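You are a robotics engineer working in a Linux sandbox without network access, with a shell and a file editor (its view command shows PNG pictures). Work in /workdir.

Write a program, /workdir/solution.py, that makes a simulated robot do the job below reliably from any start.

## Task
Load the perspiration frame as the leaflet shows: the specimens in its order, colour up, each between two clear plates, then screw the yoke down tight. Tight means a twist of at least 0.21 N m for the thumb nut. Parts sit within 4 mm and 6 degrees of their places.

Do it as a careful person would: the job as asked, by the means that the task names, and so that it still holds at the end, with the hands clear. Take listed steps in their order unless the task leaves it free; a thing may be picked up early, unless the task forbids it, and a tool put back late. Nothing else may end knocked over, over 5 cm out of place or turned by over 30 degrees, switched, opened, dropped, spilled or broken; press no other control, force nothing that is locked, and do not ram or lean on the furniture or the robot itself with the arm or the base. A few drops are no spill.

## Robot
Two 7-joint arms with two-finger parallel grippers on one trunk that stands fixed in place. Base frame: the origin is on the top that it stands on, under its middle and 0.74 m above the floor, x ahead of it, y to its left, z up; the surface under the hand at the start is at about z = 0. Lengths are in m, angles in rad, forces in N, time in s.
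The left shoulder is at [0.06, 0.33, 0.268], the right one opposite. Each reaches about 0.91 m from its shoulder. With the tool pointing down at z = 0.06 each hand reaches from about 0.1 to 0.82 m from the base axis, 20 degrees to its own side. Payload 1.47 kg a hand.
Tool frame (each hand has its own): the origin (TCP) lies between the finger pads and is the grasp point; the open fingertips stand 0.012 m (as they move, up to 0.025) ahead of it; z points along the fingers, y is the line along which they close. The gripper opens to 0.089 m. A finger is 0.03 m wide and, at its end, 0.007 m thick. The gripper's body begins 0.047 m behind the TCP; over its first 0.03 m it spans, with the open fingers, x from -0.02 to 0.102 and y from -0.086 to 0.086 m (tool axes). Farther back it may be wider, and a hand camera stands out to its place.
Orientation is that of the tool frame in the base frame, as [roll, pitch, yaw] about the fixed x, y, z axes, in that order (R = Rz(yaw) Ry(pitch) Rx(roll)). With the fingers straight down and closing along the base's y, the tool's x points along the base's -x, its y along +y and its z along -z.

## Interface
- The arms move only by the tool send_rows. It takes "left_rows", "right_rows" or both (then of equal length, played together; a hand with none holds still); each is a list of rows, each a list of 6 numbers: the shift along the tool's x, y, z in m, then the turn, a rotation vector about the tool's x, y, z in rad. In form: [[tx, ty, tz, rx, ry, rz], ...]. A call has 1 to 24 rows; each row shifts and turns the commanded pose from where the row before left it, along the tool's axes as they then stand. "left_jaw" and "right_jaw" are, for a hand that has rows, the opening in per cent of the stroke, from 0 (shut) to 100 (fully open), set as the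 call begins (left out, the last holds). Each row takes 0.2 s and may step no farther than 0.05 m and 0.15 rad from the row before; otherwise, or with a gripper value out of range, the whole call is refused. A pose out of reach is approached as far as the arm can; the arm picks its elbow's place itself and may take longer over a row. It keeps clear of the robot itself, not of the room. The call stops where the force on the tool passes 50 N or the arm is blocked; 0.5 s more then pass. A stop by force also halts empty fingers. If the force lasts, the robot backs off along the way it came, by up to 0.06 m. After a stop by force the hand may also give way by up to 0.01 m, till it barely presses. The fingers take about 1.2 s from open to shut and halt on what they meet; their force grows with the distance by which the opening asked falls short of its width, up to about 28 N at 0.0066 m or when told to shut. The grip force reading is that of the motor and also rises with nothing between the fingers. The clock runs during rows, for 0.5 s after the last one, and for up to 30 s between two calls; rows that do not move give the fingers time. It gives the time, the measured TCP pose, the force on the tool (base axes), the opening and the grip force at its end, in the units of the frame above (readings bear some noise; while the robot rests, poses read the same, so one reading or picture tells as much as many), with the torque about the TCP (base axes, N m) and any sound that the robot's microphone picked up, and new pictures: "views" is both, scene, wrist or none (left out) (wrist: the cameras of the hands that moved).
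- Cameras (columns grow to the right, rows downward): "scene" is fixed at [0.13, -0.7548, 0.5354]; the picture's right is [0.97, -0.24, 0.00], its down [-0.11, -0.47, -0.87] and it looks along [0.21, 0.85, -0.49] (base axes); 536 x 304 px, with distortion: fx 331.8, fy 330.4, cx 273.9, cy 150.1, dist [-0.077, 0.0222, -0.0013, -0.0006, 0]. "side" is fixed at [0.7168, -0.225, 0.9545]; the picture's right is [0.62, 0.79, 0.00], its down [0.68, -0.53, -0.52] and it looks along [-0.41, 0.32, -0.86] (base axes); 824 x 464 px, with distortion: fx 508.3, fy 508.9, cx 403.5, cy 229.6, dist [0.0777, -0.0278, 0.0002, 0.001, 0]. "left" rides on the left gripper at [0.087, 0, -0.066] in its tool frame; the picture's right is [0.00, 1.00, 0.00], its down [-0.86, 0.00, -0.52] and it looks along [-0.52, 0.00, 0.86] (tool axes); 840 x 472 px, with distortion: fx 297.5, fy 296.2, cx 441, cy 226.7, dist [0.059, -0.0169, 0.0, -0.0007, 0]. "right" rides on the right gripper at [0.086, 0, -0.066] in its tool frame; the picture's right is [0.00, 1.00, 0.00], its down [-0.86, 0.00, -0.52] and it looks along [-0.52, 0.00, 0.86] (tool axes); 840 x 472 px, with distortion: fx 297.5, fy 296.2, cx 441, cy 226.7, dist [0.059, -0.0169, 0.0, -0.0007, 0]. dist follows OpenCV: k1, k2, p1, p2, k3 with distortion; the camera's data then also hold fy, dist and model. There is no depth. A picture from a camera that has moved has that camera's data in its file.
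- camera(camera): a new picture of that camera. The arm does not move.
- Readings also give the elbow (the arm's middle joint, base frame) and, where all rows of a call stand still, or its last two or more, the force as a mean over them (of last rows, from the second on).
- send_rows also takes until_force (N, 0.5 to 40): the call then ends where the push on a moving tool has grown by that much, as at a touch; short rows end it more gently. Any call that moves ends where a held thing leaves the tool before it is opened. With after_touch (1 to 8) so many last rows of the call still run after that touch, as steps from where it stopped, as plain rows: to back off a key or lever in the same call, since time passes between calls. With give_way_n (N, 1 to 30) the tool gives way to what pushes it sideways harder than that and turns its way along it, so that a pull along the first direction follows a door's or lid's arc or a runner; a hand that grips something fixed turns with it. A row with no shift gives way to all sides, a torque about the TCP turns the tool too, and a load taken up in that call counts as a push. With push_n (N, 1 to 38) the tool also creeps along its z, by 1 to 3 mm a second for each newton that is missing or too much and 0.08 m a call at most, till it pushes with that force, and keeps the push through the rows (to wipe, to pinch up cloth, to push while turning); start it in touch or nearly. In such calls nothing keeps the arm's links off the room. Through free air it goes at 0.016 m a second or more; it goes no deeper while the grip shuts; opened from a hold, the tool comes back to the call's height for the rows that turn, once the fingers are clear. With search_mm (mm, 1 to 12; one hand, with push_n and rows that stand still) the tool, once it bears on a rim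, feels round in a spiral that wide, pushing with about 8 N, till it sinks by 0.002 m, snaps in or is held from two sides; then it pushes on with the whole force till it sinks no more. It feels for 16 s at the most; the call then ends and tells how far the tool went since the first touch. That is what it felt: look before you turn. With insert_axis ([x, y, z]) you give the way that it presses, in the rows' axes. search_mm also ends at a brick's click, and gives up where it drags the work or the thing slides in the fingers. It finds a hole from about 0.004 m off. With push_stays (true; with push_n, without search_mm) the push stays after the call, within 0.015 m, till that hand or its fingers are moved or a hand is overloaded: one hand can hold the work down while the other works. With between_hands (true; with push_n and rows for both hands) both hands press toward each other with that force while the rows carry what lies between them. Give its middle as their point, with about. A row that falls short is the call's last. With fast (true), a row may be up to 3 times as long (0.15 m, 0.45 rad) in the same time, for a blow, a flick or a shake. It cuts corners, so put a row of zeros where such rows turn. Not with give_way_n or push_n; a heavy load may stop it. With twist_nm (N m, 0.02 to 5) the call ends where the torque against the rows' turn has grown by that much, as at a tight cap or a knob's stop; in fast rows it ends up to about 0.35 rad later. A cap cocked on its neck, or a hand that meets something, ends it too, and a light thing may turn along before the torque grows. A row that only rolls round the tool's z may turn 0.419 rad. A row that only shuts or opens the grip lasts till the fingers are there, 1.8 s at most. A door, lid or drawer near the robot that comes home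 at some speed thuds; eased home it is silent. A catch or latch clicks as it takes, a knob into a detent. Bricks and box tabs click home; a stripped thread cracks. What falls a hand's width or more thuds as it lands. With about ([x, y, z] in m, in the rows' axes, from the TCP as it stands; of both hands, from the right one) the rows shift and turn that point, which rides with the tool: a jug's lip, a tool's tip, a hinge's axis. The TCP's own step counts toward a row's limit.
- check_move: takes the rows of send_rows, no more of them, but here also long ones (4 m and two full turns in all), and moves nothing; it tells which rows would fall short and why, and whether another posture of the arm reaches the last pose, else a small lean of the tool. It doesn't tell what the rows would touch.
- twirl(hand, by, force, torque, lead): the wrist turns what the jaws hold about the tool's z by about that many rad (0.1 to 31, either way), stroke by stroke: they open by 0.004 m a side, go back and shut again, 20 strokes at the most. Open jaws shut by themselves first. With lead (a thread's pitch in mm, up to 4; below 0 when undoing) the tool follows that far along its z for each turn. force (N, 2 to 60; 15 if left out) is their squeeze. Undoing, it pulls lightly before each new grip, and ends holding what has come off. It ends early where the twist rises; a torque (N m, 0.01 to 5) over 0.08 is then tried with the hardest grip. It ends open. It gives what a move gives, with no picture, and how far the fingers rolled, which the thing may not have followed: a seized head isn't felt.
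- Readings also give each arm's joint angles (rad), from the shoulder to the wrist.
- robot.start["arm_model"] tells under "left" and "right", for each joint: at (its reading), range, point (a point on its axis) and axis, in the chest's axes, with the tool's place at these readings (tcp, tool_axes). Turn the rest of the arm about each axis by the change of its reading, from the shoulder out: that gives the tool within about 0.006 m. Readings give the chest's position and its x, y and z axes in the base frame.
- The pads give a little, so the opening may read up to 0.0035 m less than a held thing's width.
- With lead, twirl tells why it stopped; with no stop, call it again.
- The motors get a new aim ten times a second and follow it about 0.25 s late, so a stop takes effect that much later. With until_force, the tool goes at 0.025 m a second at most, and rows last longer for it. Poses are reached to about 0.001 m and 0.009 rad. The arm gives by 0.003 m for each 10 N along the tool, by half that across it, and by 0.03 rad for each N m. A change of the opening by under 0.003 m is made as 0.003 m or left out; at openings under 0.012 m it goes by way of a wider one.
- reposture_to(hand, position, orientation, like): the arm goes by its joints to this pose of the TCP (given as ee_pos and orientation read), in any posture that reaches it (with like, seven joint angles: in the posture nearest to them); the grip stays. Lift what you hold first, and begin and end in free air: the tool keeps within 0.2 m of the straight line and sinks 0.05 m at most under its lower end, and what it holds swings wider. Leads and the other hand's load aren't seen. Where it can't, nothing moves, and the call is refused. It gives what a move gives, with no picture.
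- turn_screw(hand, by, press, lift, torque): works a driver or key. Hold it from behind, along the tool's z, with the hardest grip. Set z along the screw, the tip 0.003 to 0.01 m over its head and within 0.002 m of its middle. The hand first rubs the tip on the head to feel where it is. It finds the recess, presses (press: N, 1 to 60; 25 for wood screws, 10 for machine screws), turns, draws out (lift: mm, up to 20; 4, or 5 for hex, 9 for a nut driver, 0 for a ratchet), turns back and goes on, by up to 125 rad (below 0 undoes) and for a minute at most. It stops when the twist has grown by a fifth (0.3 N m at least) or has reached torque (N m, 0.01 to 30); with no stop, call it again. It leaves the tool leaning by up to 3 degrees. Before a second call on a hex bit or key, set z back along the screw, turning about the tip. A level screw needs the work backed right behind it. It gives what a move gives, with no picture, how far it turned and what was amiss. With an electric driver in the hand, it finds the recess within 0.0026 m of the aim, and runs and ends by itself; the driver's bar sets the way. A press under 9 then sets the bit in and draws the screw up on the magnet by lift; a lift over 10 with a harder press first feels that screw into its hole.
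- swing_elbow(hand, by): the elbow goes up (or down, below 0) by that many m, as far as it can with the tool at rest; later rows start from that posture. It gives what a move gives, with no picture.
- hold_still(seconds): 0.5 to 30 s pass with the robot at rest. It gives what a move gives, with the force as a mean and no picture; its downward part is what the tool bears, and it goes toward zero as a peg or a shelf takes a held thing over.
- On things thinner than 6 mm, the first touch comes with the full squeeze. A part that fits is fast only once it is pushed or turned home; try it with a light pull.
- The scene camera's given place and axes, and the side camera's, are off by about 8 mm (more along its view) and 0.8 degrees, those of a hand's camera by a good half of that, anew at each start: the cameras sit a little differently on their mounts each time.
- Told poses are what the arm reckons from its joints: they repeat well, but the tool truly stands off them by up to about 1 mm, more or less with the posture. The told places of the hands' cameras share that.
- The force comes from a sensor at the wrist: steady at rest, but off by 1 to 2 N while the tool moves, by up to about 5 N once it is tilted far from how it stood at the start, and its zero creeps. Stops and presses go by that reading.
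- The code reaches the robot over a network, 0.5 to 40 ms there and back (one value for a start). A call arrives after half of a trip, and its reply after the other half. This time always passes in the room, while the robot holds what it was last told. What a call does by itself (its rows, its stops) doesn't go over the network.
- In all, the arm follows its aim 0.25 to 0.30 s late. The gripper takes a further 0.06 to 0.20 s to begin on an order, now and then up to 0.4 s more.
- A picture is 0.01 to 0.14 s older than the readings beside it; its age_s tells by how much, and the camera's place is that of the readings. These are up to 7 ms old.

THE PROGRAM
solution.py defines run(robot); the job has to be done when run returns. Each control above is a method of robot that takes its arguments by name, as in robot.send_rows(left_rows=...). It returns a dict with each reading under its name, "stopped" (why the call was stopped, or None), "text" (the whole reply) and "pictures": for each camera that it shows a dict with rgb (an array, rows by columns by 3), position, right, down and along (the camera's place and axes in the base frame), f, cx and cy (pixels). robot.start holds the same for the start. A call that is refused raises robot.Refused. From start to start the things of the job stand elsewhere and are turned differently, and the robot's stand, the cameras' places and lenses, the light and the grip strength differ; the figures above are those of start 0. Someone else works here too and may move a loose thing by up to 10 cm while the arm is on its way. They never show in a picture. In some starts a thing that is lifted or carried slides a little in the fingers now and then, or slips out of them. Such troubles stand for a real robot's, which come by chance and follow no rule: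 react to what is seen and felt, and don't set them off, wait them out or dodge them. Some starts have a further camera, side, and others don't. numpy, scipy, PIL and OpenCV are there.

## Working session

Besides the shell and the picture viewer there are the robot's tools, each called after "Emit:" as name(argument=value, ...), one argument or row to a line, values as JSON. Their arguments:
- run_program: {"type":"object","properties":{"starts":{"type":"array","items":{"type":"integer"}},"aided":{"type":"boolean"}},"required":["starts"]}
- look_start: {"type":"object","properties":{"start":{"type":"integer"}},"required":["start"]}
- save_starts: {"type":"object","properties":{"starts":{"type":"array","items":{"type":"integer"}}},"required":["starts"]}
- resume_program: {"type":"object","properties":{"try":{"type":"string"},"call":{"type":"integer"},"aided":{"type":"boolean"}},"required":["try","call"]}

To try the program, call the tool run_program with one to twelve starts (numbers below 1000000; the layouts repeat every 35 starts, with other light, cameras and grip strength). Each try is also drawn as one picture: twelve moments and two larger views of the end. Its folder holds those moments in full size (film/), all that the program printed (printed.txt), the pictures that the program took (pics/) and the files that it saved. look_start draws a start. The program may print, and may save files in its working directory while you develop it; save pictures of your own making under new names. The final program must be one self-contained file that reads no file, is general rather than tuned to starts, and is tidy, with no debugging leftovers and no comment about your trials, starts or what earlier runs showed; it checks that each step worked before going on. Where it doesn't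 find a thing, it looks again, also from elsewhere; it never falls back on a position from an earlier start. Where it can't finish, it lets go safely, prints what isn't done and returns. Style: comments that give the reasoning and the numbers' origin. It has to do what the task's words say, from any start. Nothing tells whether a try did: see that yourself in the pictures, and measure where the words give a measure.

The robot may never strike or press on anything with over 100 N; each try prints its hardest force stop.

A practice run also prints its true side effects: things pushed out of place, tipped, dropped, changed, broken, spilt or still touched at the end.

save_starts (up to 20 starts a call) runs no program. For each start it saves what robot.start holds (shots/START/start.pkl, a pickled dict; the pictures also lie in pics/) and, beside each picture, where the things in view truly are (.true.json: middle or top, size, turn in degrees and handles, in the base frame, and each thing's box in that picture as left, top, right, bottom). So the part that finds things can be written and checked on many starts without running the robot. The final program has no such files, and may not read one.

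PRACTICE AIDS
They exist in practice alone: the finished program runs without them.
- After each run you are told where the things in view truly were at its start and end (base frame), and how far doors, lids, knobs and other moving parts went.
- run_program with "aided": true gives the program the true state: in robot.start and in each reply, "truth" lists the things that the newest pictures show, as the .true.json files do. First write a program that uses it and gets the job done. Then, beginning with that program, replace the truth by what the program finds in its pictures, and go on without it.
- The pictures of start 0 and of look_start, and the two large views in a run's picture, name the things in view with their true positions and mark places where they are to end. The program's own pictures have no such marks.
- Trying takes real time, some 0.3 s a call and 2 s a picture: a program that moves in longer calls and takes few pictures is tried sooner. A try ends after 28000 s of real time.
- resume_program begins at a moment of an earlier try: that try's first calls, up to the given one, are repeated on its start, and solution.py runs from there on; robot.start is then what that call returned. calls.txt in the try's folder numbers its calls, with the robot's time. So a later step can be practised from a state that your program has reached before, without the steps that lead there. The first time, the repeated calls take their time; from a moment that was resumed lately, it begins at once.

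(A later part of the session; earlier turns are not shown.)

```bash
cd /workdir; sed -n 431,860p dev/p3_job.py
```

```text
                if roll < 0.09 and abs(grip[0, 2]) < 0.09:      # the pads have squared it
                    arm.grip = make_pose(grip[:3, 3] * (1, 0, 1), FINGERS_DOWN[:3, :3])
                self.lift(arm, TRAVEL_Z + kind.length / 2 * np.hypot(*part.pose[2, :2]))
                if arm.holds():
                    return True
        log('  pick failed', arm.gap)  #DBG
        self.let_go(arm, kind)
        return False

    def fetch(self, kind, x):
        """Pick up a part, square and near its middle. Returns the arm that holds it."""
        last, dice, tries = None, np.random.default_rng(len(self.laid)), 0
        for _ in range(10):
            self.hunt(kind, last)
            for part in self.known(kind):
                part.tries = tries
            arm, part, hold = self.approach(kind, x, dice)
            if arm is None:
                self.draw_near(min(self.known(kind), key=lambda part: min(
                    self.strain(arm, part.place) for arm in self.pilot.arms)))
                continue
            self.parts.remove(part)
            last = part.place
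            # It may be moved at any time, so it is measured from above and again from close by.
            there = part.fallen or self.size_up(arm, part, 0.018)
            if there:
                self.pilot.run(arm, way_down(pinch(part, *hold))[:2])
                there = part.fallen or self.size_up(arm, part, 0.005)
            if not there:
                self.lift(arm)
                self.look_again(part)
            elif not self.pick(arm, part, hold):
                tries += 1
                self.find_fallen(kind, last, [part.pose])
            elif arm.grip[2, 2] == -1 and abs(arm.grip[0, 3]) < 0.017:     # the pins leave 20 mm
                return arm
            else:
                last = self.set_aside(arm)
        raise Trouble(f"a {kind.name} can't be picked up")

    def look_again(self, part):
        """Look for a part that isn't as it was last seen: it was moved, or knocked askew."""
        log('  NOTE look again', part.kind.name)  #DBG
        for view in itertools.islice(self.views_of(self.handiest(part.place), part.place, 0.33), 1):
            self.note(view, part.place, 0.3)
        near = [other for other in self.parts if other.kind is part.kind
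                and np.linalg.norm(other.place - part.place) < 0.015]
        self.parts = [other for other in self.parts if other not in near]
        if near or len(self.known(part.kind)) < self.wanted[part.kind]:
            self.find_fallen(part.kind, part.place, [other.pose for other in near + [part]])

    def free_room(self, place):
        """How far it is from a place to the nearest thing on the top."""
        things = [part for part in self.parts] + [Part(FRAME, self.frame)]
        gaps = [np.linalg.norm(np.maximum(0, np.abs(apply(inverse(thing.pose), np.r_[place[:2], 0])[:2])
                                          - (thing.kind.length / 2, thing.kind.width / 2)))
                for thing in things]
        return min(self.bare(place), *gaps)

    def set_aside(self, arm):
        """Put a held part down on the bare top, where it comes to lie flat, and find it again
        there. Returns the place."""
        kind, here = arm.load, arm.pose[:3, 3]
        spots = [np.r_[arm.around(radius, bearing), 0] for radius in np.arange(0.26, 0.66, 0.025)
                 for bearing in arm.outward * np.arange(-1.2, 1.3, 0.06)]
        spots.sort(key=lambda spot: np.linalg.norm(spot - here) + self.strain(arm, spot)
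                   - 20 * min(self.free_room(spot), kind.length / 2 + 0.035))
        spots = [spots[0]] + [spot for spot in spots if np.linalg.norm(spot - spots[0]) > 0.1][:1]
        tools = [hand_pose(*spot[:2], fingertip(kind.width) - 0.002, heading(arm.pose) + turn)
                 for spot in spots for turn in (0, 1.0, -1.0, 2.0, -2.0)]
        tool = tools[self.go(arm, [[at_height(tool, 0.19), tool] for tool in tools])]
        lowest = Part(kind, tool @ arm.grip).box[:, 2].min()
        self.pilot.run(arm, [shifted(tool, z=0.025 - min(lowest, 0))])
        arm.feel_down(tool, 0.002)
        pose = arm.pose @ arm.grip
        log('  NOTE set aside', six(pose)[:3], arm.pose[2, 3])  #DBG
        arm.load = None
        arm.set_gap(kind.width + 2 * SPARE_GAP)
        self.lift(arm)
        self.find_fallen(kind, pose[:3, 3], [flat_pose(*pose[:2, 3], 0, heading(pose))])
        return pose[:3, 3]

    def draw_near(self, part):
        """Slide a part that no hand can pinch toward the shoulder, along its rails if it is on
        them. A neighbour that is in the way is put aside first."""
        kind, place = part.kind, part.place
        arm = min(self.pilot.arms, key=lambda arm: self.strain(arm, place))
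        inward, on_rails = arm.polar(place)[1] + np.pi, place[2] > RACK_TOP - 0.003
        if on_rails:
            inward += wrap(2 * (heading(part.pose) + np.pi / 2 - inward)) / 2
        way = np.outer(np.arange(0.01, 0.3, 0.002), np.r_[direction(inward), 0])
        shift = next((step for step in way if arm.polar(place + step)[0] < FAR + 0.005), None)
        if shift is None or arm.polar(place)[0] < FAR - 0.02:
            raise Trouble(f"the {kind.name} is out of reach")
        for other in self.parts:
            if other is not part and other.covers(np.linspace(place, place + shift, 9),
                                                  kind.width / 2 + SPARE_GAP).any():
                self.set_aside(self.fetch(other.kind, 0))
                return
        if not arm.calibrated:
            self.calibrate(arm)
        self.parts.remove(part)
        part = self.find_fallen(kind, place, [part.pose])
        if part is not None:
            self.slide(arm, part, shift + (place - part.place) * (1, 1, 0), inward, on_rails)

    def slide(self, arm, part, shift, inward, on_rails):
        """A hand that leans, with its camera on top, reaches 0.87 m with the lower edge of its
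        fingertips. Between the rails they hook the part's far side. Elsewhere they press on it
        and take it along, but on rails no farther than they must, since the rack comes too."""
        kind, ahead = part.kind, np.r_[direction(inward), 0]
        spot = part.place - (kind.width / 2 + 0.012) * ahead - (0, 0, 0.003)
        beyond = arm.polar(spot)[0] - 0.87
        hooks = on_rails and beyond < 0
        if hooks:
            stroke = shift + 0.008 * ahead
        else:
            spot = part.place + (0, 0, kind.thickness)
            stroke = shift = min(beyond + 0.004, 0.04) * ahead if on_rails else shift
        gap, options = 0.0 if kind is NUT else 0.02, []
        for lean in (0.5, 0.7, 0.85):
            tool = hand_pose(0, 0, 0, inward, -lean)
            tool = shifted(tool, *(spot - apply(tool, (-0.015, 0, fingertip(gap)))))
            options.append([shifted(tool, *(0.03 * ahead + (0, 0, 0.1))), shifted(tool, z=0.018),
                            tool, shifted(tool, *stroke)])
        _, above, tool, end = options[self.go(arm, options, gap)]
        log('  NOTE slide', kind.name, hooks, shift * 1000, six(tool), arm.joints, truth=(kind, part.pose))  #DBG
        self.pilot.run(arm, [above])
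        # Leaning, the sensor reads up to 5 N off; what it reads in free air is added.
        pressing = {"push_n": float(np.clip(4 + arm.force[2], 1, 12)),
                    "insert_axis": (-tool[2, :3]).tolist()}
        touched = arm.feel_down(shifted(tool, z=0 if hooks else -0.006), 0.002)
        if touched:
            end = shifted(arm.pose, *stroke)
            arm.send(as_rows(arm.pose, between(arm.pose, end, 0.004, ROW_TURN)), **pressing)
        else:
            arm.move([end], step=0.005)
        log('    slid', touched, six(arm.pose)[:3], arm.force)  #DBG
        self.pilot.run(arm, [shifted(arm.pose, z=0.02),
                             shifted(arm.pose, *(0.03 * ahead + (0, 0, 0.1)))])
        carried = [other for other in self.parts if on_rails and not hooks and other.place[2] > 0.009
                   and np.linalg.norm(np.cross(other.place - part.place, ahead)) < 0.02]
        for moved in set(carried + [part]):
            moved.pose, moved.fallen = shifted(moved.pose, *shift), False

    # ---- setting down

    def measure_load(self, view):
        """Measure a part in the fingers, and hide it from the view. Edges behind it can pass
        for its own, so it is taken to have slid only if that fits clearly better."""
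        arm, kind = view.arm, view.arm.load
        turn = 0 if kind is NUT else 0.01
        pose, support = measure(view, kind, view.tool @ arm.grip, (.003, 0, 0, 0, 0, 0),
                                (0, .001, .0007, .005, .005, turn))
        slid, better = measure(view, kind, view.tool @ arm.grip, (.012, 0, .004, 0, 20 * turn, 0),
                               (0, .002, 0, .01, .02, 2 * turn))
        log('  aim', round(support, 2), six(inverse(view.tool @ arm.grip) @ pose), round(better, 2), six(inverse(view.tool @ arm.grip) @ slid), truth=(kind, slid if better > support + 0.15 else pose))  #DBG
        if better > support + 0.15:
            pose, support = slid, better
        view.hide(apply(pose, corners(kind.length + 0.004, kind.width + 0.004, 0,
                                      kind.thickness + 0.002)))
        if support > 0.8 * SURE:
            arm.grip = inverse(view.tool) @ pose

    def over_frame(self, arm, x):
        """Carry a part over its place. It and the frame are measured in one picture there, so
        that what is left of the camera's error cancels. Returns its seat, in the frame's axes."""
        if arm.load is NUT:     # with the camera over the frame, and room to turn the wrist
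            seats = [flat_pose(x, 0, STUD_TOP, turn) for turn in nut_turns(x)]
            plans = [(seat, stroke) for stroke in (STROKE_TURNS, []) for seat in seats]
        else:
            plans = [(flat_pose(x, 0, self.stack, turn), []) for turn in (0, np.pi)]
        hover = STUD_TOP + (0.02 if arm.load is NUT else 0.012)
        options = [[self.frame @ pose @ inverse(arm.grip)
                    for pose in [at_height(seat, hover), seat] + [seat @ t for t in stroke]]
                   for seat, stroke in plans]
        seat = plans[self.go(arm, options)][0]
        if not arm.holds():
            raise Dropped(f"the {arm.load.name} is no longer in the fingers")
        view = self.look(arm)
        self.measure_load(view)
        if not (self.check_frame(view) or self.confirmed):
            raise Trouble("the frame isn't where it was")
        return seat

    def ease_down(self, arm, seat, rims):
        """Lower a held part onto its seat; returns whether it got there. Past the rims (the
        tops of studs and pins) it goes in steps of 1.2 mm, which build up 4 N at the most, and
        the force is read at rest, where it is good to 0.3 N. The posts' tapered tips push the
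        part the way it has to go. Arm and camera together may err by 4 mm in height."""
        line, z, floor, stopped = seat, STUD_TOP + 0.004, seat[2, 3], None
        tool = lambda: self.frame @ at_height(line, z) @ inverse(arm.grip)
        self.pilot.run(arm, [tool()], step=0.01)
        rest = arm.force, arm.torque
        for _ in range(70):
            ahead = [z - rim - 0.002 for rim in (*rims, floor + 0.002) if z > rim - 0.005]
            step = np.clip(min(ahead, default=0), 0.0012, 0.006)
            push, twist = ((self.frame @ seat)[:3, :3].T @ (now - then)
                           for now, then in zip((arm.force, arm.torque), rest))
            aside = np.array([push[0], push[1], twist[2] / STUD_X])
            size, borne = np.linalg.norm(aside), push[2] > 1.5 or bool(stopped)
            if size > 1 or borne: log('    z %.1f' % (1000 * z), push, twist, six(inverse(seat) @ line)[[0, 1, 5]])  #DBG
            if borne and z < floor + 0.005 and (size < push[2] or stopped or z < floor - 0.002):
                return True
            if size > max(1.0, 0.5 * push[2]):
                shift = 0.0005 * aside / size
                line = line @ flat_pose(*shift[:2], 0, shift[2] / STUD_X)
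                z -= 0 if borne or size > 2.5 else 0.0012
            elif borne:         # square on top of a post; the torque tells on which side
                away = (np.sign(twist[1]), 0) if z > PIN_TOP + 0.005 else (0, -np.sign(twist[0]))
                line, z = line @ make_pose((*0.0008 * np.array(away), 0)), z + 0.0024
            else:
                z -= step
            if z < floor - 0.007 or np.linalg.norm((line - seat)[:2, 3]) > 0.0035:
                break
            stopped = arm.move([tool()], until_force=12)
        log('  NOTE not seated', z - floor, six(inverse(seat) @ line))  #DBG
        return False

    def seat(self, arm):
        """Set a held part on the stack, and let go."""
        kind = arm.load
        rims = [] if kind in SPECIMENS else [STUD_TOP] if kind is YOKE else [STUD_TOP, PIN_TOP]
        for _ in range(3):
            seat = self.over_frame(arm, 0)
            if self.ease_down(arm, seat, rims):
                log('  lowered', six(inverse(self.frame @ seat) @ arm.pose @ arm.grip))  #DBG
                self.let_go(arm, kind)
                return
            self.lift(arm)
        raise Trouble(f"the {kind.name} doesn't go into the frame")

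    # ---- checking and mending

    def unlay(self, pose=None):
        """Count the top part of the stack as one that has to be picked up again."""
        kind = self.laid.pop()
        self.wanted[kind] += 1
        pose = self.frame @ make_pose((0, 0, self.stack)) if pose is None else pose
        self.parts.insert(0, Part(kind, pose, 2.0, fallen=True))

    def inspect(self, arm):
        """See that the top specimen lies in its place, under a plate or not. If it doesn't,
        clear the way to it. The posts hold all other parts to within 1 mm."""
        count = max((n for n, kind in enumerate(self.laid) if kind in SPECIMENS), default=None)
        if count is None or PRESSURE_PLATE in self.laid:
            return
        for view in itertools.chain([self.look(arm)], self.views_of(arm, self.frame[:3, 3])):
            self.check_frame(view)
            place = self.frame @ make_pose((0, 0, self.level(count)))
            pose, support = measure(view, self.laid[count], place, (.012, .011, 0, 0, 0, .2),
                                    (0, 0, .001, 0, 0, 0))
            off = np.linalg.norm((pose - place)[:2, 3]), abs(wrap(heading(pose) - heading(place)))
            log('  inspect', round(support, 2), six(inverse(place) @ pose), truth=(self.laid[count], pose))  #DBG
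            if support > SURE:
                break
        if support > SURE and off[0] < 0.003 and off[1] < np.radians(4):
            return
        log('  RECOVER specimen is off')  #DBG
        if len(self.laid) > count + 1:
            self.unlay()
            self.set_aside(self.fetch(PLATE, 0))
        self.unlay(pose)
        if support < SURE:
            self.find_fallen(self.parts.pop(0).kind, place[:3, 3])

    def lay(self):
        """Fetch the next part and put it on the stack."""
        kind = self.plan[len(self.laid)]
        log('LAY', kind.name)  #DBG
        arm = self.fetch(kind, 0)
        self.seat(arm)
        log('  laid', truth=(kind, self.frame @ make_pose((0, 0, self.stack))), view=self.look(arm))  #DBG
        self.laid.append(kind)
        self.wanted[kind] -= 1
        self.confirmed = False
        self.inspect(arm)

    def recover(self, trouble):
        """Come back to a known state: empty hands up, and the frame and any lost part found."""
        print(f"{trouble}; looking again")
        for arm in self.pilot.arms:
            kind, place = arm.load, arm.pose[:3, 3]
            if kind and (isinstance(trouble, Dropped) or not arm.holds()):
                log('  DROPPED', kind.name, six(arm.pose)); dump(self)  #DBG
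                self.let_go(arm, kind)
                self.find_fallen(kind, place)
                return
            if kind:
                self.lift(arm)
                self.set_aside(arm)
            elif place[2] < TRAVEL_Z - 0.005:
                self.lift(arm)
        self.find_frame()

    # ---- the nuts

    def start_nut(self, x):
        """Fetch a nut and set it on a stud. Its bore has a chamfer, which centres it from 1.5 mm
        off if the hand presses and gives way; from farther off it has to be felt for."""
        log('LAY nut')  #DBG
        arm = self.fetch(NUT, x)
        for _ in range(3):
            seat = self.over_frame(arm, x)
            tool = self.frame @ seat @ inverse(arm.grip)
            self.pilot.run(arm, [shifted(tool, z=0.006)])
            if arm.feel_down(shifted(tool, z=-LEAD_IN - 0.004), 0.0012):
                for way in ({"give_way_n": 1.5, "push_n": 8}, {"search_mm": 3, "push_n": 6}):
                    arm.send([STILL] * 10, **way)
                    off = arm.pose[:3, 3] - tool[:3, 3]
                    log('  nut', list(way)[0], off * 1000, truth=(NUT, arm.pose @ arm.grip))  #DBG
                    if abs(off[2] + LEAD_IN) < 0.6 * LEAD_IN and np.hypot(*off[:2]) < 0.005:
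                        arm.load, self.confirmed = None, False
                        self.nuts[x], self.wanted[NUT] = 0.0, self.wanted[NUT] - 1
                        self.turn_nut(arm, x, 2.0, SNUG)
                        return
            self.pilot.run(arm, [shifted(arm.pose, z=0.02)])
        raise Trouble("the nut doesn't go onto its stud")

    def turn_nut(self, arm, x, angle, torque):
        """Turn the nut between the fingers and leave it. Returns whether it rose to torque."""
        bears = arm.twirl(angle, torque)
        self.nuts[x] += arm.readings["fingers rolled"]
        log('  twirl', x, torque, bears, arm.readings['fingers rolled'], arm.readings['strokes'], round(self.nuts[x], 1))  #DBG
        self.pilot.run(arm, [shifted(arm.pose, z=0.025)], gap=NUT.width + SPARE_GAP)
        return bears

    def grip_nut(self, x):
        """Bring the open fingers round the nut on a stud. Returns the arm, and the nut's height
        over the yoke as it is seen."""
        z = max(STUD_TOP - LEAD_IN - PITCH * self.nuts[x] / (2 * np.pi), self.stack)
        stud = apply(self.frame, (x, 0, z))
        plans = [(flat_pose(x, 0, z, turn), stroke)
                 for stroke in (STROKE_TURNS, []) for turn in nut_turns(x)]
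        tool = lambda pose: pinch(Part(NUT, self.frame @ pose), 0)
        options = [[shifted(tool(nut), z=0.025), tool(nut)] + [tool(nut @ t) for t in stroke]
                   for nut, stroke in plans]
        arm = self.handiest(stud)
        if not arm.calibrated:
            self.calibrate(arm)
        nut = self.frame @ plans[self.go(arm, options, NUT.width + SPARE_GAP)][0]
        view = self.look(arm)
        pose, support = measure(view, NUT, nut, (.004, .004, .005, 0, 0, 0))
        log('  on stud', round(support, 2), 'h %.1f' % (1000 * (pose[2, 3] - self.stack)), six(inverse(nut) @ pose)[:3], truth=(NUT, pose))  #DBG
        if support > SURE:
            self.pilot.run(arm, [shifted(pinch(Part(NUT, pose), 0), z=0.015)])
            if not arm.feel_down(pinch(Part(NUT, pose), 0), 0.004):
                return arm, pose[2, 3] - self.frame[2, 3] - self.stack
        raise Trouble("a nut isn't found on its stud")

    def screw_down(self):
        """The yoke rocks on the pressure plate's bosses, so the nuts are brought down together:
        each by count to within a turn of the yoke, then by turns, until neither goes on."""
        free_run = 2 * np.pi * (STUD_TOP - LEAD_IN - self.stack) / PITCH - 6
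        for x in sorted(self.nuts, key=self.nuts.get, reverse=True):
            while self.nuts[x] < free_run - 1:
                if self.turn_nut(self.grip_nut(x)[0], x, min(15, free_run - self.nuts[x]), SNUG):
                    break
        firm = []
        for _ in range(24):
            x = min((x for x in self.nuts if x not in firm), key=self.nuts.get)
            before, (arm, height) = self.nuts[x], self.grip_nut(x)
            bears = self.turn_nut(arm, x, 3.0, TIGHT)
            if bears and height > 0.004:
                raise Trouble("a nut binds before it reaches the yoke")
            # A nut that goes on may have taken the load off the other.
            firm = (firm if self.nuts[x] - before < 1 else []) + [x] * bears
            if len(firm) == 2:
                self.tight = True
                log('  end', view=self.look(arm))  #DBG
                return
        raise Trouble("the nuts don't come tight")

    # ---- the whole

    def step(self):
        if not self.plan:
            order = self.survey()
            self.plan = [kind for specimen in order for kind in (PLATE, specimen)]
            self.plan += [PLATE, PRESSURE_PLATE, YOKE]
        elif self.laid != self.plan:
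            self.lay()
        elif len(self.nuts) < 2:
            self.start_nut(next(x for x in (STUD_X, -STUD_X) if x not in self.nuts))
        else:
            self.screw_down()
        dump(self)  #DBG

    def work(self):
        """Fifteen steps do the job; the rest are for making up what goes wrong."""
        trouble = None
        for _ in range(32):
            try:
                if trouble:
                    self.recover(trouble)
                    trouble = None
                self.step()
                if self.tight:
                    return
            except Missing:
                raise
            except (Trouble, self.robot.Refused) as error:
                if self.frame is None:
                    raise
                trouble = error
                log('  NOTE', error)  #DBG
                SPY.troubles += not isinstance(error, Dropped)  #DBG
                if SPY.troubles > 4: raise  #DBG
        raise Trouble(trouble or "the stack doesn't stay as it is laid")

    def withdraw(self):
        """Put down what is held, and take both hands away."""
        for arm in self.pilot.arms:
            try:
                if arm.load:
                    self.lift(arm)
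                    self.set_aside(arm)
                self.pilot.park(arm)
            except (Trouble, self.robot.Refused) as error:
                print(f"The {arm.side} hand stays where it is: {error}")

    def left_undone(self):
        if not self.plan:
            return "the whole job"
        return ", ".join([f"lay the {kind.name}" for kind in self.plan[len(self.laid):]]
                         + ["fit a thumb nut"] * (2 - len(self.nuts)) + ["tighten the nuts"])
```

```bash
cd /workdir; cat dev/p2a_view.py dev/p2b_find.py
```

```text
# ----------------------------------------------------------------------------------------------
# Pictures
# ----------------------------------------------------------------------------------------------
class View:
    """A picture of a hand camera. Colours are kept as logarithms, so that a contrast reads
    the same in bright and in dim light."""

    def __init__(self, arm, picture):
        self.arm, self.tool = arm, arm.pose
        self.focus = np.array([picture["f"], picture["fy"]])
        self.middle = np.array([picture["cx"], picture["cy"]])
        self.lens = picture["dist"]
        self.log = np.log(cv2.GaussianBlur(picture["rgb"].astype(np.float32), (0, 0), 0.7) + 12)
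        self.free = np.ones(self.log.shape[:2], np.float32)      # 0 where something hides the top
        self.free[440:] = 0                                      # the palm
        spare = 0.001 if arm.calibrated else 0.006               # the mount is some 4 mm off
        inner, tip = arm.gap / 2 - spare, fingertip(arm.gap) + spare
        for side in (1, -1):
            for front, back in (((0.008, 0.0), (0.016, 0.045)), ((0.02, 0.043), (0.04, 0.064))):
                self.hide(apply(self.tool, [(x, side * (inner + y), tip - behind)
                                            for thick, behind in (front, back)
                                            for x in (-0.016, 0.016)
                                            for y in (0, thick + 2 * spare)]))

    @property
    def camera(self):
        return self.tool @ self.arm.mount

    def project(self, points, camera=None):
        """The pixels of points; far outside the picture for those that the lens can't see."""
        seen = apply(inverse(self.camera if camera is None else camera), points)
        x, y = np.moveaxis(seen[..., :2] / np.maximum(seen[..., 2:], 1e-3), -1, 0)
        k1, k2, p1, p2, k3 = self.lens
        r2 = np.minimum(x * x + y * y, 3.0)
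        swell = 1 + r2 * (k1 + r2 * (k2 + r2 * k3))
        bent = np.stack([x * swell + 2 * p1 * x * y + p2 * (r2 + 2 * x * x),
                         y * swell + 2 * p2 * x * y + p1 * (r2 + 2 * y * y)], -1)
        return np.clip(bent * self.focus + self.middle, -5000, 5000)

    def hull(self, points):
        return cv2.convexHull(np.rint(self.project(points)).astype(np.int32))

    def hide(self, points):
        cv2.fillConvexPoly(self.free, self.hull(points), 0)

    def without(self, boxes):
        view = copy.copy(self)
        view.free = self.free.copy()
        for box in boxes:
            view.hide(box)
        return view

    def read(self, pixels):
        """The colours at a grid of pixels, with the tint taken off, and which of them count."""
        pixels = pixels.astype(np.float32)
        colours = cv2.remap(self.log, pixels, None, cv2.INTER_LINEAR,
                            borderMode=cv2.BORDER_REPLICATE)
        return colours - self.arm.cast, cv2.remap(self.free, pixels, None, cv2.INTER_LINEAR) > 0.99

    def patch(self, pose, xs, ys, z=0.0):
        """What is seen on a grid in the plane of a pose."""
        x, y = np.meshgrid(xs, ys)
        return self.read(self.project(apply(pose, np.stack([x, y, np.full_like(x, z)], -1))))


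def hue(colours):
    """A colour without its brightness, as a complex number: the angle is the hue (red at 0,
    green at 120 degrees, blue at 240) and the size tells how strong it is."""
    return colours @ np.exp(2j * np.pi / 3 * np.arange(3)).astype(np.complex64)


def has_hue(colours, angle, strength, spread=12):
    tone = hue(colours) * np.exp(-1j * np.radians(angle))
    return (np.abs(np.angle(tone)) < np.radians(spread)) & (np.abs(tone) > strength)


def salience(colours):
    """Every part is brighter than the grey top, or more colourful, or both."""
    return colours.mean(-1) + 1.5 * np.abs(hue(colours))


# ----------------------------------------------------------------------------------------------
# Finding the parts
# ----------------------------------------------------------------------------------------------
@dataclass(eq=False)
class Part:
    kind: Kind
    pose: np.ndarray
    score: float = 0.0
    fallen: bool = False        # then it may lie at any height, and tilted
    tries: int = 0

    @property
    def place(self):
        return self.pose[:3, 3]

    @property
    def box(self):
        top = BOSS_TOP if self.kind is PRESSURE_PLATE else self.kind.thickness
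        return apply(self.pose, corners(self.kind.length + 0.004, self.kind.width + 0.004,
                                        0, top + 0.002))

    def covers(self, points, margin=0.0):
        within = np.abs(apply(inverse(self.pose), points))[..., :2]
        return (within < np.array([self.kind.length, self.kind.width]) / 2 + margin).all(-1)


CELL = 0.0025      # of a plan view: about two pixels, seen from the height of the survey


def outline_scores(field, free, sizes):
    """For each size of rectangle and each cell of a plan view: how much of the outline shows
    as an edge that rises inward, at the best of the turns tried, and that turn."""
    side = len(field)
    middle = ((side - 1) / 2, (side - 1) / 2)
    field = cv2.GaussianBlur(field, (0, 0), 0.7)
    free = cv2.erode(free.astype(np.float32), np.ones((3, 3)))
    best = {size: (np.zeros_like(field), np.zeros_like(field)) for size in sizes}
    for degrees in np.arange(0, 90, 3.75):
        spin = cv2.getRotationMatrix2D(middle, degrees, 1)
        turned, counts = (cv2.warpAffine(a, spin, (side, side)) for a in (field, free))
        slopes = [cv2.Sobel(turned, -1, 1 - axis, axis, scale=0.25) * (counts > 0.99)
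                  for axis in (0, 1)]
        # The top's mottling has slopes of up to 0.03; a plate's edge on a sheen has 0.12.
        edges = {(axis, sign): cv2.dilate(
            np.clip((sign * slopes[axis] - 0.7 * np.abs(slopes[1 - axis]) - 0.03) / 0.08, 0, 1),
            np.ones((1, 3) if axis == 0 else (3, 1))) for axis in (0, 1) for sign in (1, -1)}
        for size, upright in itertools.product(sizes, (0, 1)):
            cells = np.divide(size[::-1] if upright else size, CELL)
            sides = []
            for (axis, sign), edge in edges.items():
                run = int(cells[1 - axis] / 2 - 1) * 2 + 1
                share = cv2.blur(edge, (1, run) if axis == 0 else (run, 1))
                sides.append(np.roll(share, sign * round(cells[axis] / 2), 1 - axis))
            score = (np.minimum.reduce(sides) + sum(sides) / 4) / 2
            score = cv2.warpAffine(score, spin, (side, side),
                                   flags=cv2.WARP_INVERSE_MAP | cv2.INTER_LINEAR)
            better = score > best[size][0]
            best[size][0][better] = score[better]
            best[size][1][better] = np.radians(degrees + 90 * upright)
    return best


def peaks(score, least):
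    """Row and column of a map's local maxima, the highest first."""
    smooth = cv2.GaussianBlur(score, (0, 0), 1.0)
    rows, columns = np.nonzero((smooth == cv2.dilate(smooth, np.ones((9, 9)))) & (score > least))
    return sorted(zip(rows, columns), key=lambda cell: -score[cell])


def at_level(view, point, z):
    """The point at height z that is seen in the same direction."""
    eye = view.camera[:3, 3]
    return eye + (point - eye) * (z - eye[2]) / (point[2] - eye[2])


def looks_like(view, kind, pose):
    """Whether the colours on a part's face are those of its kind."""
    xs, ys = np.linspace(-0.42, 0.42, 21) * kind.length, np.linspace(-0.35, 0.35, 9) * kind.width
    colours, free = view.patch(pose, xs, ys, kind.thickness)
    if free.mean() < 0.7:
        return False
    level = colours.mean(-1)
    grey = (np.abs(hue(colours)) < 0.1)[free].mean()
    if kind is FRAME:       # the ends stay bare when it is loaded
        return (np.abs(hue(colours[:, [0, -1]])) < 0.12).mean() > 0.7
    if kind in (PLATE, PRESSURE_PLATE):
        spots = [view.patch(pose, x + np.linspace(-0.004, 0.004, 3), np.linspace(-0.004, 0.004, 3),
                            BOSS_TOP - 0.004)[0] for x in (-BOSS_X, BOSS_X)]
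        bosses = all(np.median(spot) < np.percentile(level[free], 75) - 0.3
                     and np.median(np.abs(hue(spot))) < 0.1 for spot in spots)
        if kind is PRESSURE_PLATE:
            return bosses and grey > 0.7
        # Where a lamp is mirrored in it, a clear plate is white.
        teal = has_hue(colours, kind.hue, 0.06, 20) & (np.abs(hue(colours)) < 0.35)
        return not bosses and teal[free].mean() > max(0.1, 0.8 - grey)
    return has_hue(colours, kind.hue, 0.25)[free].mean() > 0.6


def on_the_top(view, part):
    """Grey all round tells a part of this job from things on the floor or the next bench."""
    xs, ys = (np.linspace(-1, 1, 15) * (size / 2 + 0.02)
              for size in (part.kind.length, part.kind.width))
    colours, free = view.patch(part.pose, xs, ys)
    free[1:-1, 1:-1] = False
    return (part.place[0] > 0.02 and free.any()
            and np.percentile(np.abs(hue(colours[free])), 35) < 0.08)


def find_nuts(view, colours, free, points):
    """Brass patches of a nut's size. Seen aslant its side shows too, which about doubles it."""
    brass = has_hue(colours, NUT.hue, 0.3, 14) & free
    brass = cv2.morphologyEx(brass.astype(np.uint8), cv2.MORPH_CLOSE, np.ones((5, 5)))
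    for contour in cv2.findContours(brass, cv2.RETR_EXTERNAL, cv2.CHAIN_APPROX_NONE)[0]:
        (column, row), sides, _ = cv2.minAreaRect(contour)
        narrow, long = (np.sort(sides) + 1) * CELL
        whole = cv2.dilate(cv2.drawContours(brass * 0, [contour], 0, 1, -1), np.ones((3, 3))) > 0
        if 0.023 < narrow < 0.04 and long < 0.058 and free[whole].all():
            x, y, _ = at_level(view, points[round(row), round(column)], NUT.thickness * 0.6)
            yield Part(NUT, flat_pose(x, y, 0, 0), narrow / long)


def find_parts(view, kinds, middle, reach):
    """The parts of these kinds that a view shows within reach of a place, the surest first."""
    steps = np.arange(-round(reach / CELL), round(reach / CELL) + 1) * CELL
    plane = flat_pose(middle[0], middle[1], FRAME.thickness, 0)
    colours, free = view.patch(plane, steps, steps)
    points = apply(plane, np.stack([*np.meshgrid(steps, steps), np.zeros(free.shape)], -1))
    found = list(find_nuts(view, colours, free, points)) if NUT in kinds else []
    boxes = [kind for kind in kinds if kind is not NUT]
    scores = outline_scores(salience(colours), free, {(k.length, k.width) for k in boxes})
    for kind in boxes:
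        score, turn = scores[kind.length, kind.width]
        for cell in peaks(score, 0.55):
            x, y, _ = at_level(view, points[cell], kind.rest + kind.thickness)
            pose = flat_pose(x, y, kind.rest, turn[cell])
            if looks_like(view, kind, pose):
                found.append(Part(kind, pose, float(score[cell])))
    return distinct([part for part in found if on_the_top(view, part)])


def distinct(parts):
    """The parts, the surest first, less those that lie where a surer one does."""
    kept = []
    for part in sorted(parts, key=lambda p: -p.score):
        if not any(other.covers(part.place, 0.004) or part.covers(other.place) for other in kept):
            kept.append(part)
    return kept


# ----------------------------------------------------------------------------------------------
# The leaflet
# ----------------------------------------------------------------------------------------------
def top_colour(views):
    """The colour of the bare top, which fills most of the room between the arms."""
    patches = [view.patch(np.eye(4), np.arange(0.1, 0.5, 0.005), np.arange(-0.35, 0.35, 0.005))
               for view in views]
    return np.median(np.vstack([colours[free] for colours, free in patches]), axis=0)


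def bare_room(views):
    """A function that tells how far the top is bare all round a place, by most of the views."""
    cell, steps = 0.005, np.arange(-170, 171) * 0.005
    layers = []
    for view in views:
        colours, free = view.patch(flat_pose(0.4, 0, 0, 0), steps, steps)
        odd = (np.abs(hue(colours)) > 0.1) | (np.abs(colours.mean(-1) - view.arm.shade) > 0.38)
        layers.append(np.ma.array(odd, mask=~free))
    bare = np.ma.stack(layers).mean(0).filled(1) < 0.6
    room = cell * cv2.distanceTransform(bare.astype(np.uint8), cv2.DIST_L2, 5)

    def at(place):
        column, row = np.rint((place[:2] - (0.4, 0)) / cell + 170).astype(int).clip(0, 340)
        return room[row, column]
    return at


def find_leaflet(views):
    """Its foot edge is the one line on the top that is as long as the leaflet is wide, with
    paper behind it and bare top before it and past both ends. Only what lies on the top
    looks alike from all views, so their median is searched. Returns its pose, or None."""
    cell, middle = 0.005, (0.4, 0.0)
    steps = np.arange(-170, 171) * cell
    layers = []
    for view in views:
        colours, free = view.patch(flat_pose(*middle, 0, 0), steps, steps)
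        light = colours.mean(-1) - top_colour([v for v in views if v.arm is view.arm]).mean()
        layers.append(np.ma.array(np.clip(light / 0.5, 0, 1), mask=~free))
    paper = np.ma.median(np.ma.stack(layers), axis=0).filled(0.5).astype(np.float32)
    half, best = round(LEAFLET_WIDTH / 2 / cell), (0.3, None)
    for degrees in np.arange(-120, 121, 2):
        spin = cv2.getRotationMatrix2D((170, 170), degrees, 1)
        turned = cv2.warpAffine(paper, spin, paper.shape, borderValue=0.5)
        strip, spot = cv2.blur(turned, (3, 2 * half - 5)), cv2.blur(turned, (3, 5))
        inside, ends = np.roll(strip, -2, 1), []
        for sign in (1, -1):
            ends.append(np.roll(spot, (sign * (half - 4), -2), (0, 1))
                        - np.roll(spot, (sign * (half + 4), -2), (0, 1)))
        edge = inside - np.roll(strip, 2, 1)
        score = np.minimum.reduce([edge, *ends]) * 0.3 + edge * 0.5 + sum(ends) * 0.1
        row, column = np.unravel_index(score.argmax(), score.shape)
        if score[row, column] > best[0] and min(e[row, column] for e in ends) > 0.2:
            turn = flat_pose(*middle, 0, np.radians(degrees))
            best = score[row, column], turn @ make_pose((steps[column], steps[row], 0))
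    return best[1]


def leaflet_face(leaflet):
    """The printed face: x to the reader's right, y up the page."""
    upright = make_pose(matrix=[[0, 0, -1], [-1, 0, 0], [0, 1, 0]])
    return leaflet @ nudge((0, 0, 0, 0, LEAFLET_LEAN, 0)) @ upright


def hide_leaflet(view, leaflet):
    """Its drawings of parts are not to be taken for parts."""
    x, y = np.meshgrid(np.linspace(-0.5, 0.5, 13) * LEAFLET_WIDTH, np.linspace(0.01, 0.31, 9))
    grid = apply(leaflet_face(leaflet), np.stack([x, y, 0 * x], -1))
    for row, column in np.ndindex(8, 12):
        corners = grid[row:row + 2, column:column + 2].reshape(4, 3)
        if apply(inverse(view.camera), corners)[:, 2].min() > 0.02:
            view.hide(corners)


def read_order(views, leaflet):
    """The specimens in the leaflet's order, or None if the views leave doubt. Its steps stand
    in rows of five cells of 81 x 88 mm. Steps 3, 5, 7 and 9 each show a new specimen in full
    colour over the faded stack."""
    strength = np.zeros((4, len(SPECIMENS)))
    for number, step in enumerate((3, 5, 7, 9)):
        row, column = divmod(step - 1, 5)
        xs = 0.081 * (column - 2) + np.arange(-0.032, 0.032, 0.001)
        ys = 0.235 - 0.088 * row + np.arange(-0.022, 0.022, 0.001)
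        patches = [view.patch(leaflet_face(leaflet), xs, ys) for view in views]
        whole = [colours for colours, free in patches if free.mean() > 0.97]
        if not whole:
            return None
        for colours in whole:
            paper = colours[colours.mean(-1) > np.percentile(colours.mean(-1), 75)].mean(0)
            for k, kind in enumerate(SPECIMENS):
                strength[number, k] += has_hue(colours - paper, kind.hue, 0.32, 22).mean() / len(whole)
    log('  read', strength.round(3).tolist())  #DBG
    fit = lambda order: strength[range(4), order].min()
    best, second = sorted(itertools.permutations(range(4)), key=fit, reverse=True)[:2]
    if fit(best) < 0.02 or fit(best) < 3 * fit(second):
        return None
    return [SPECIMENS[k] for k in best]
```

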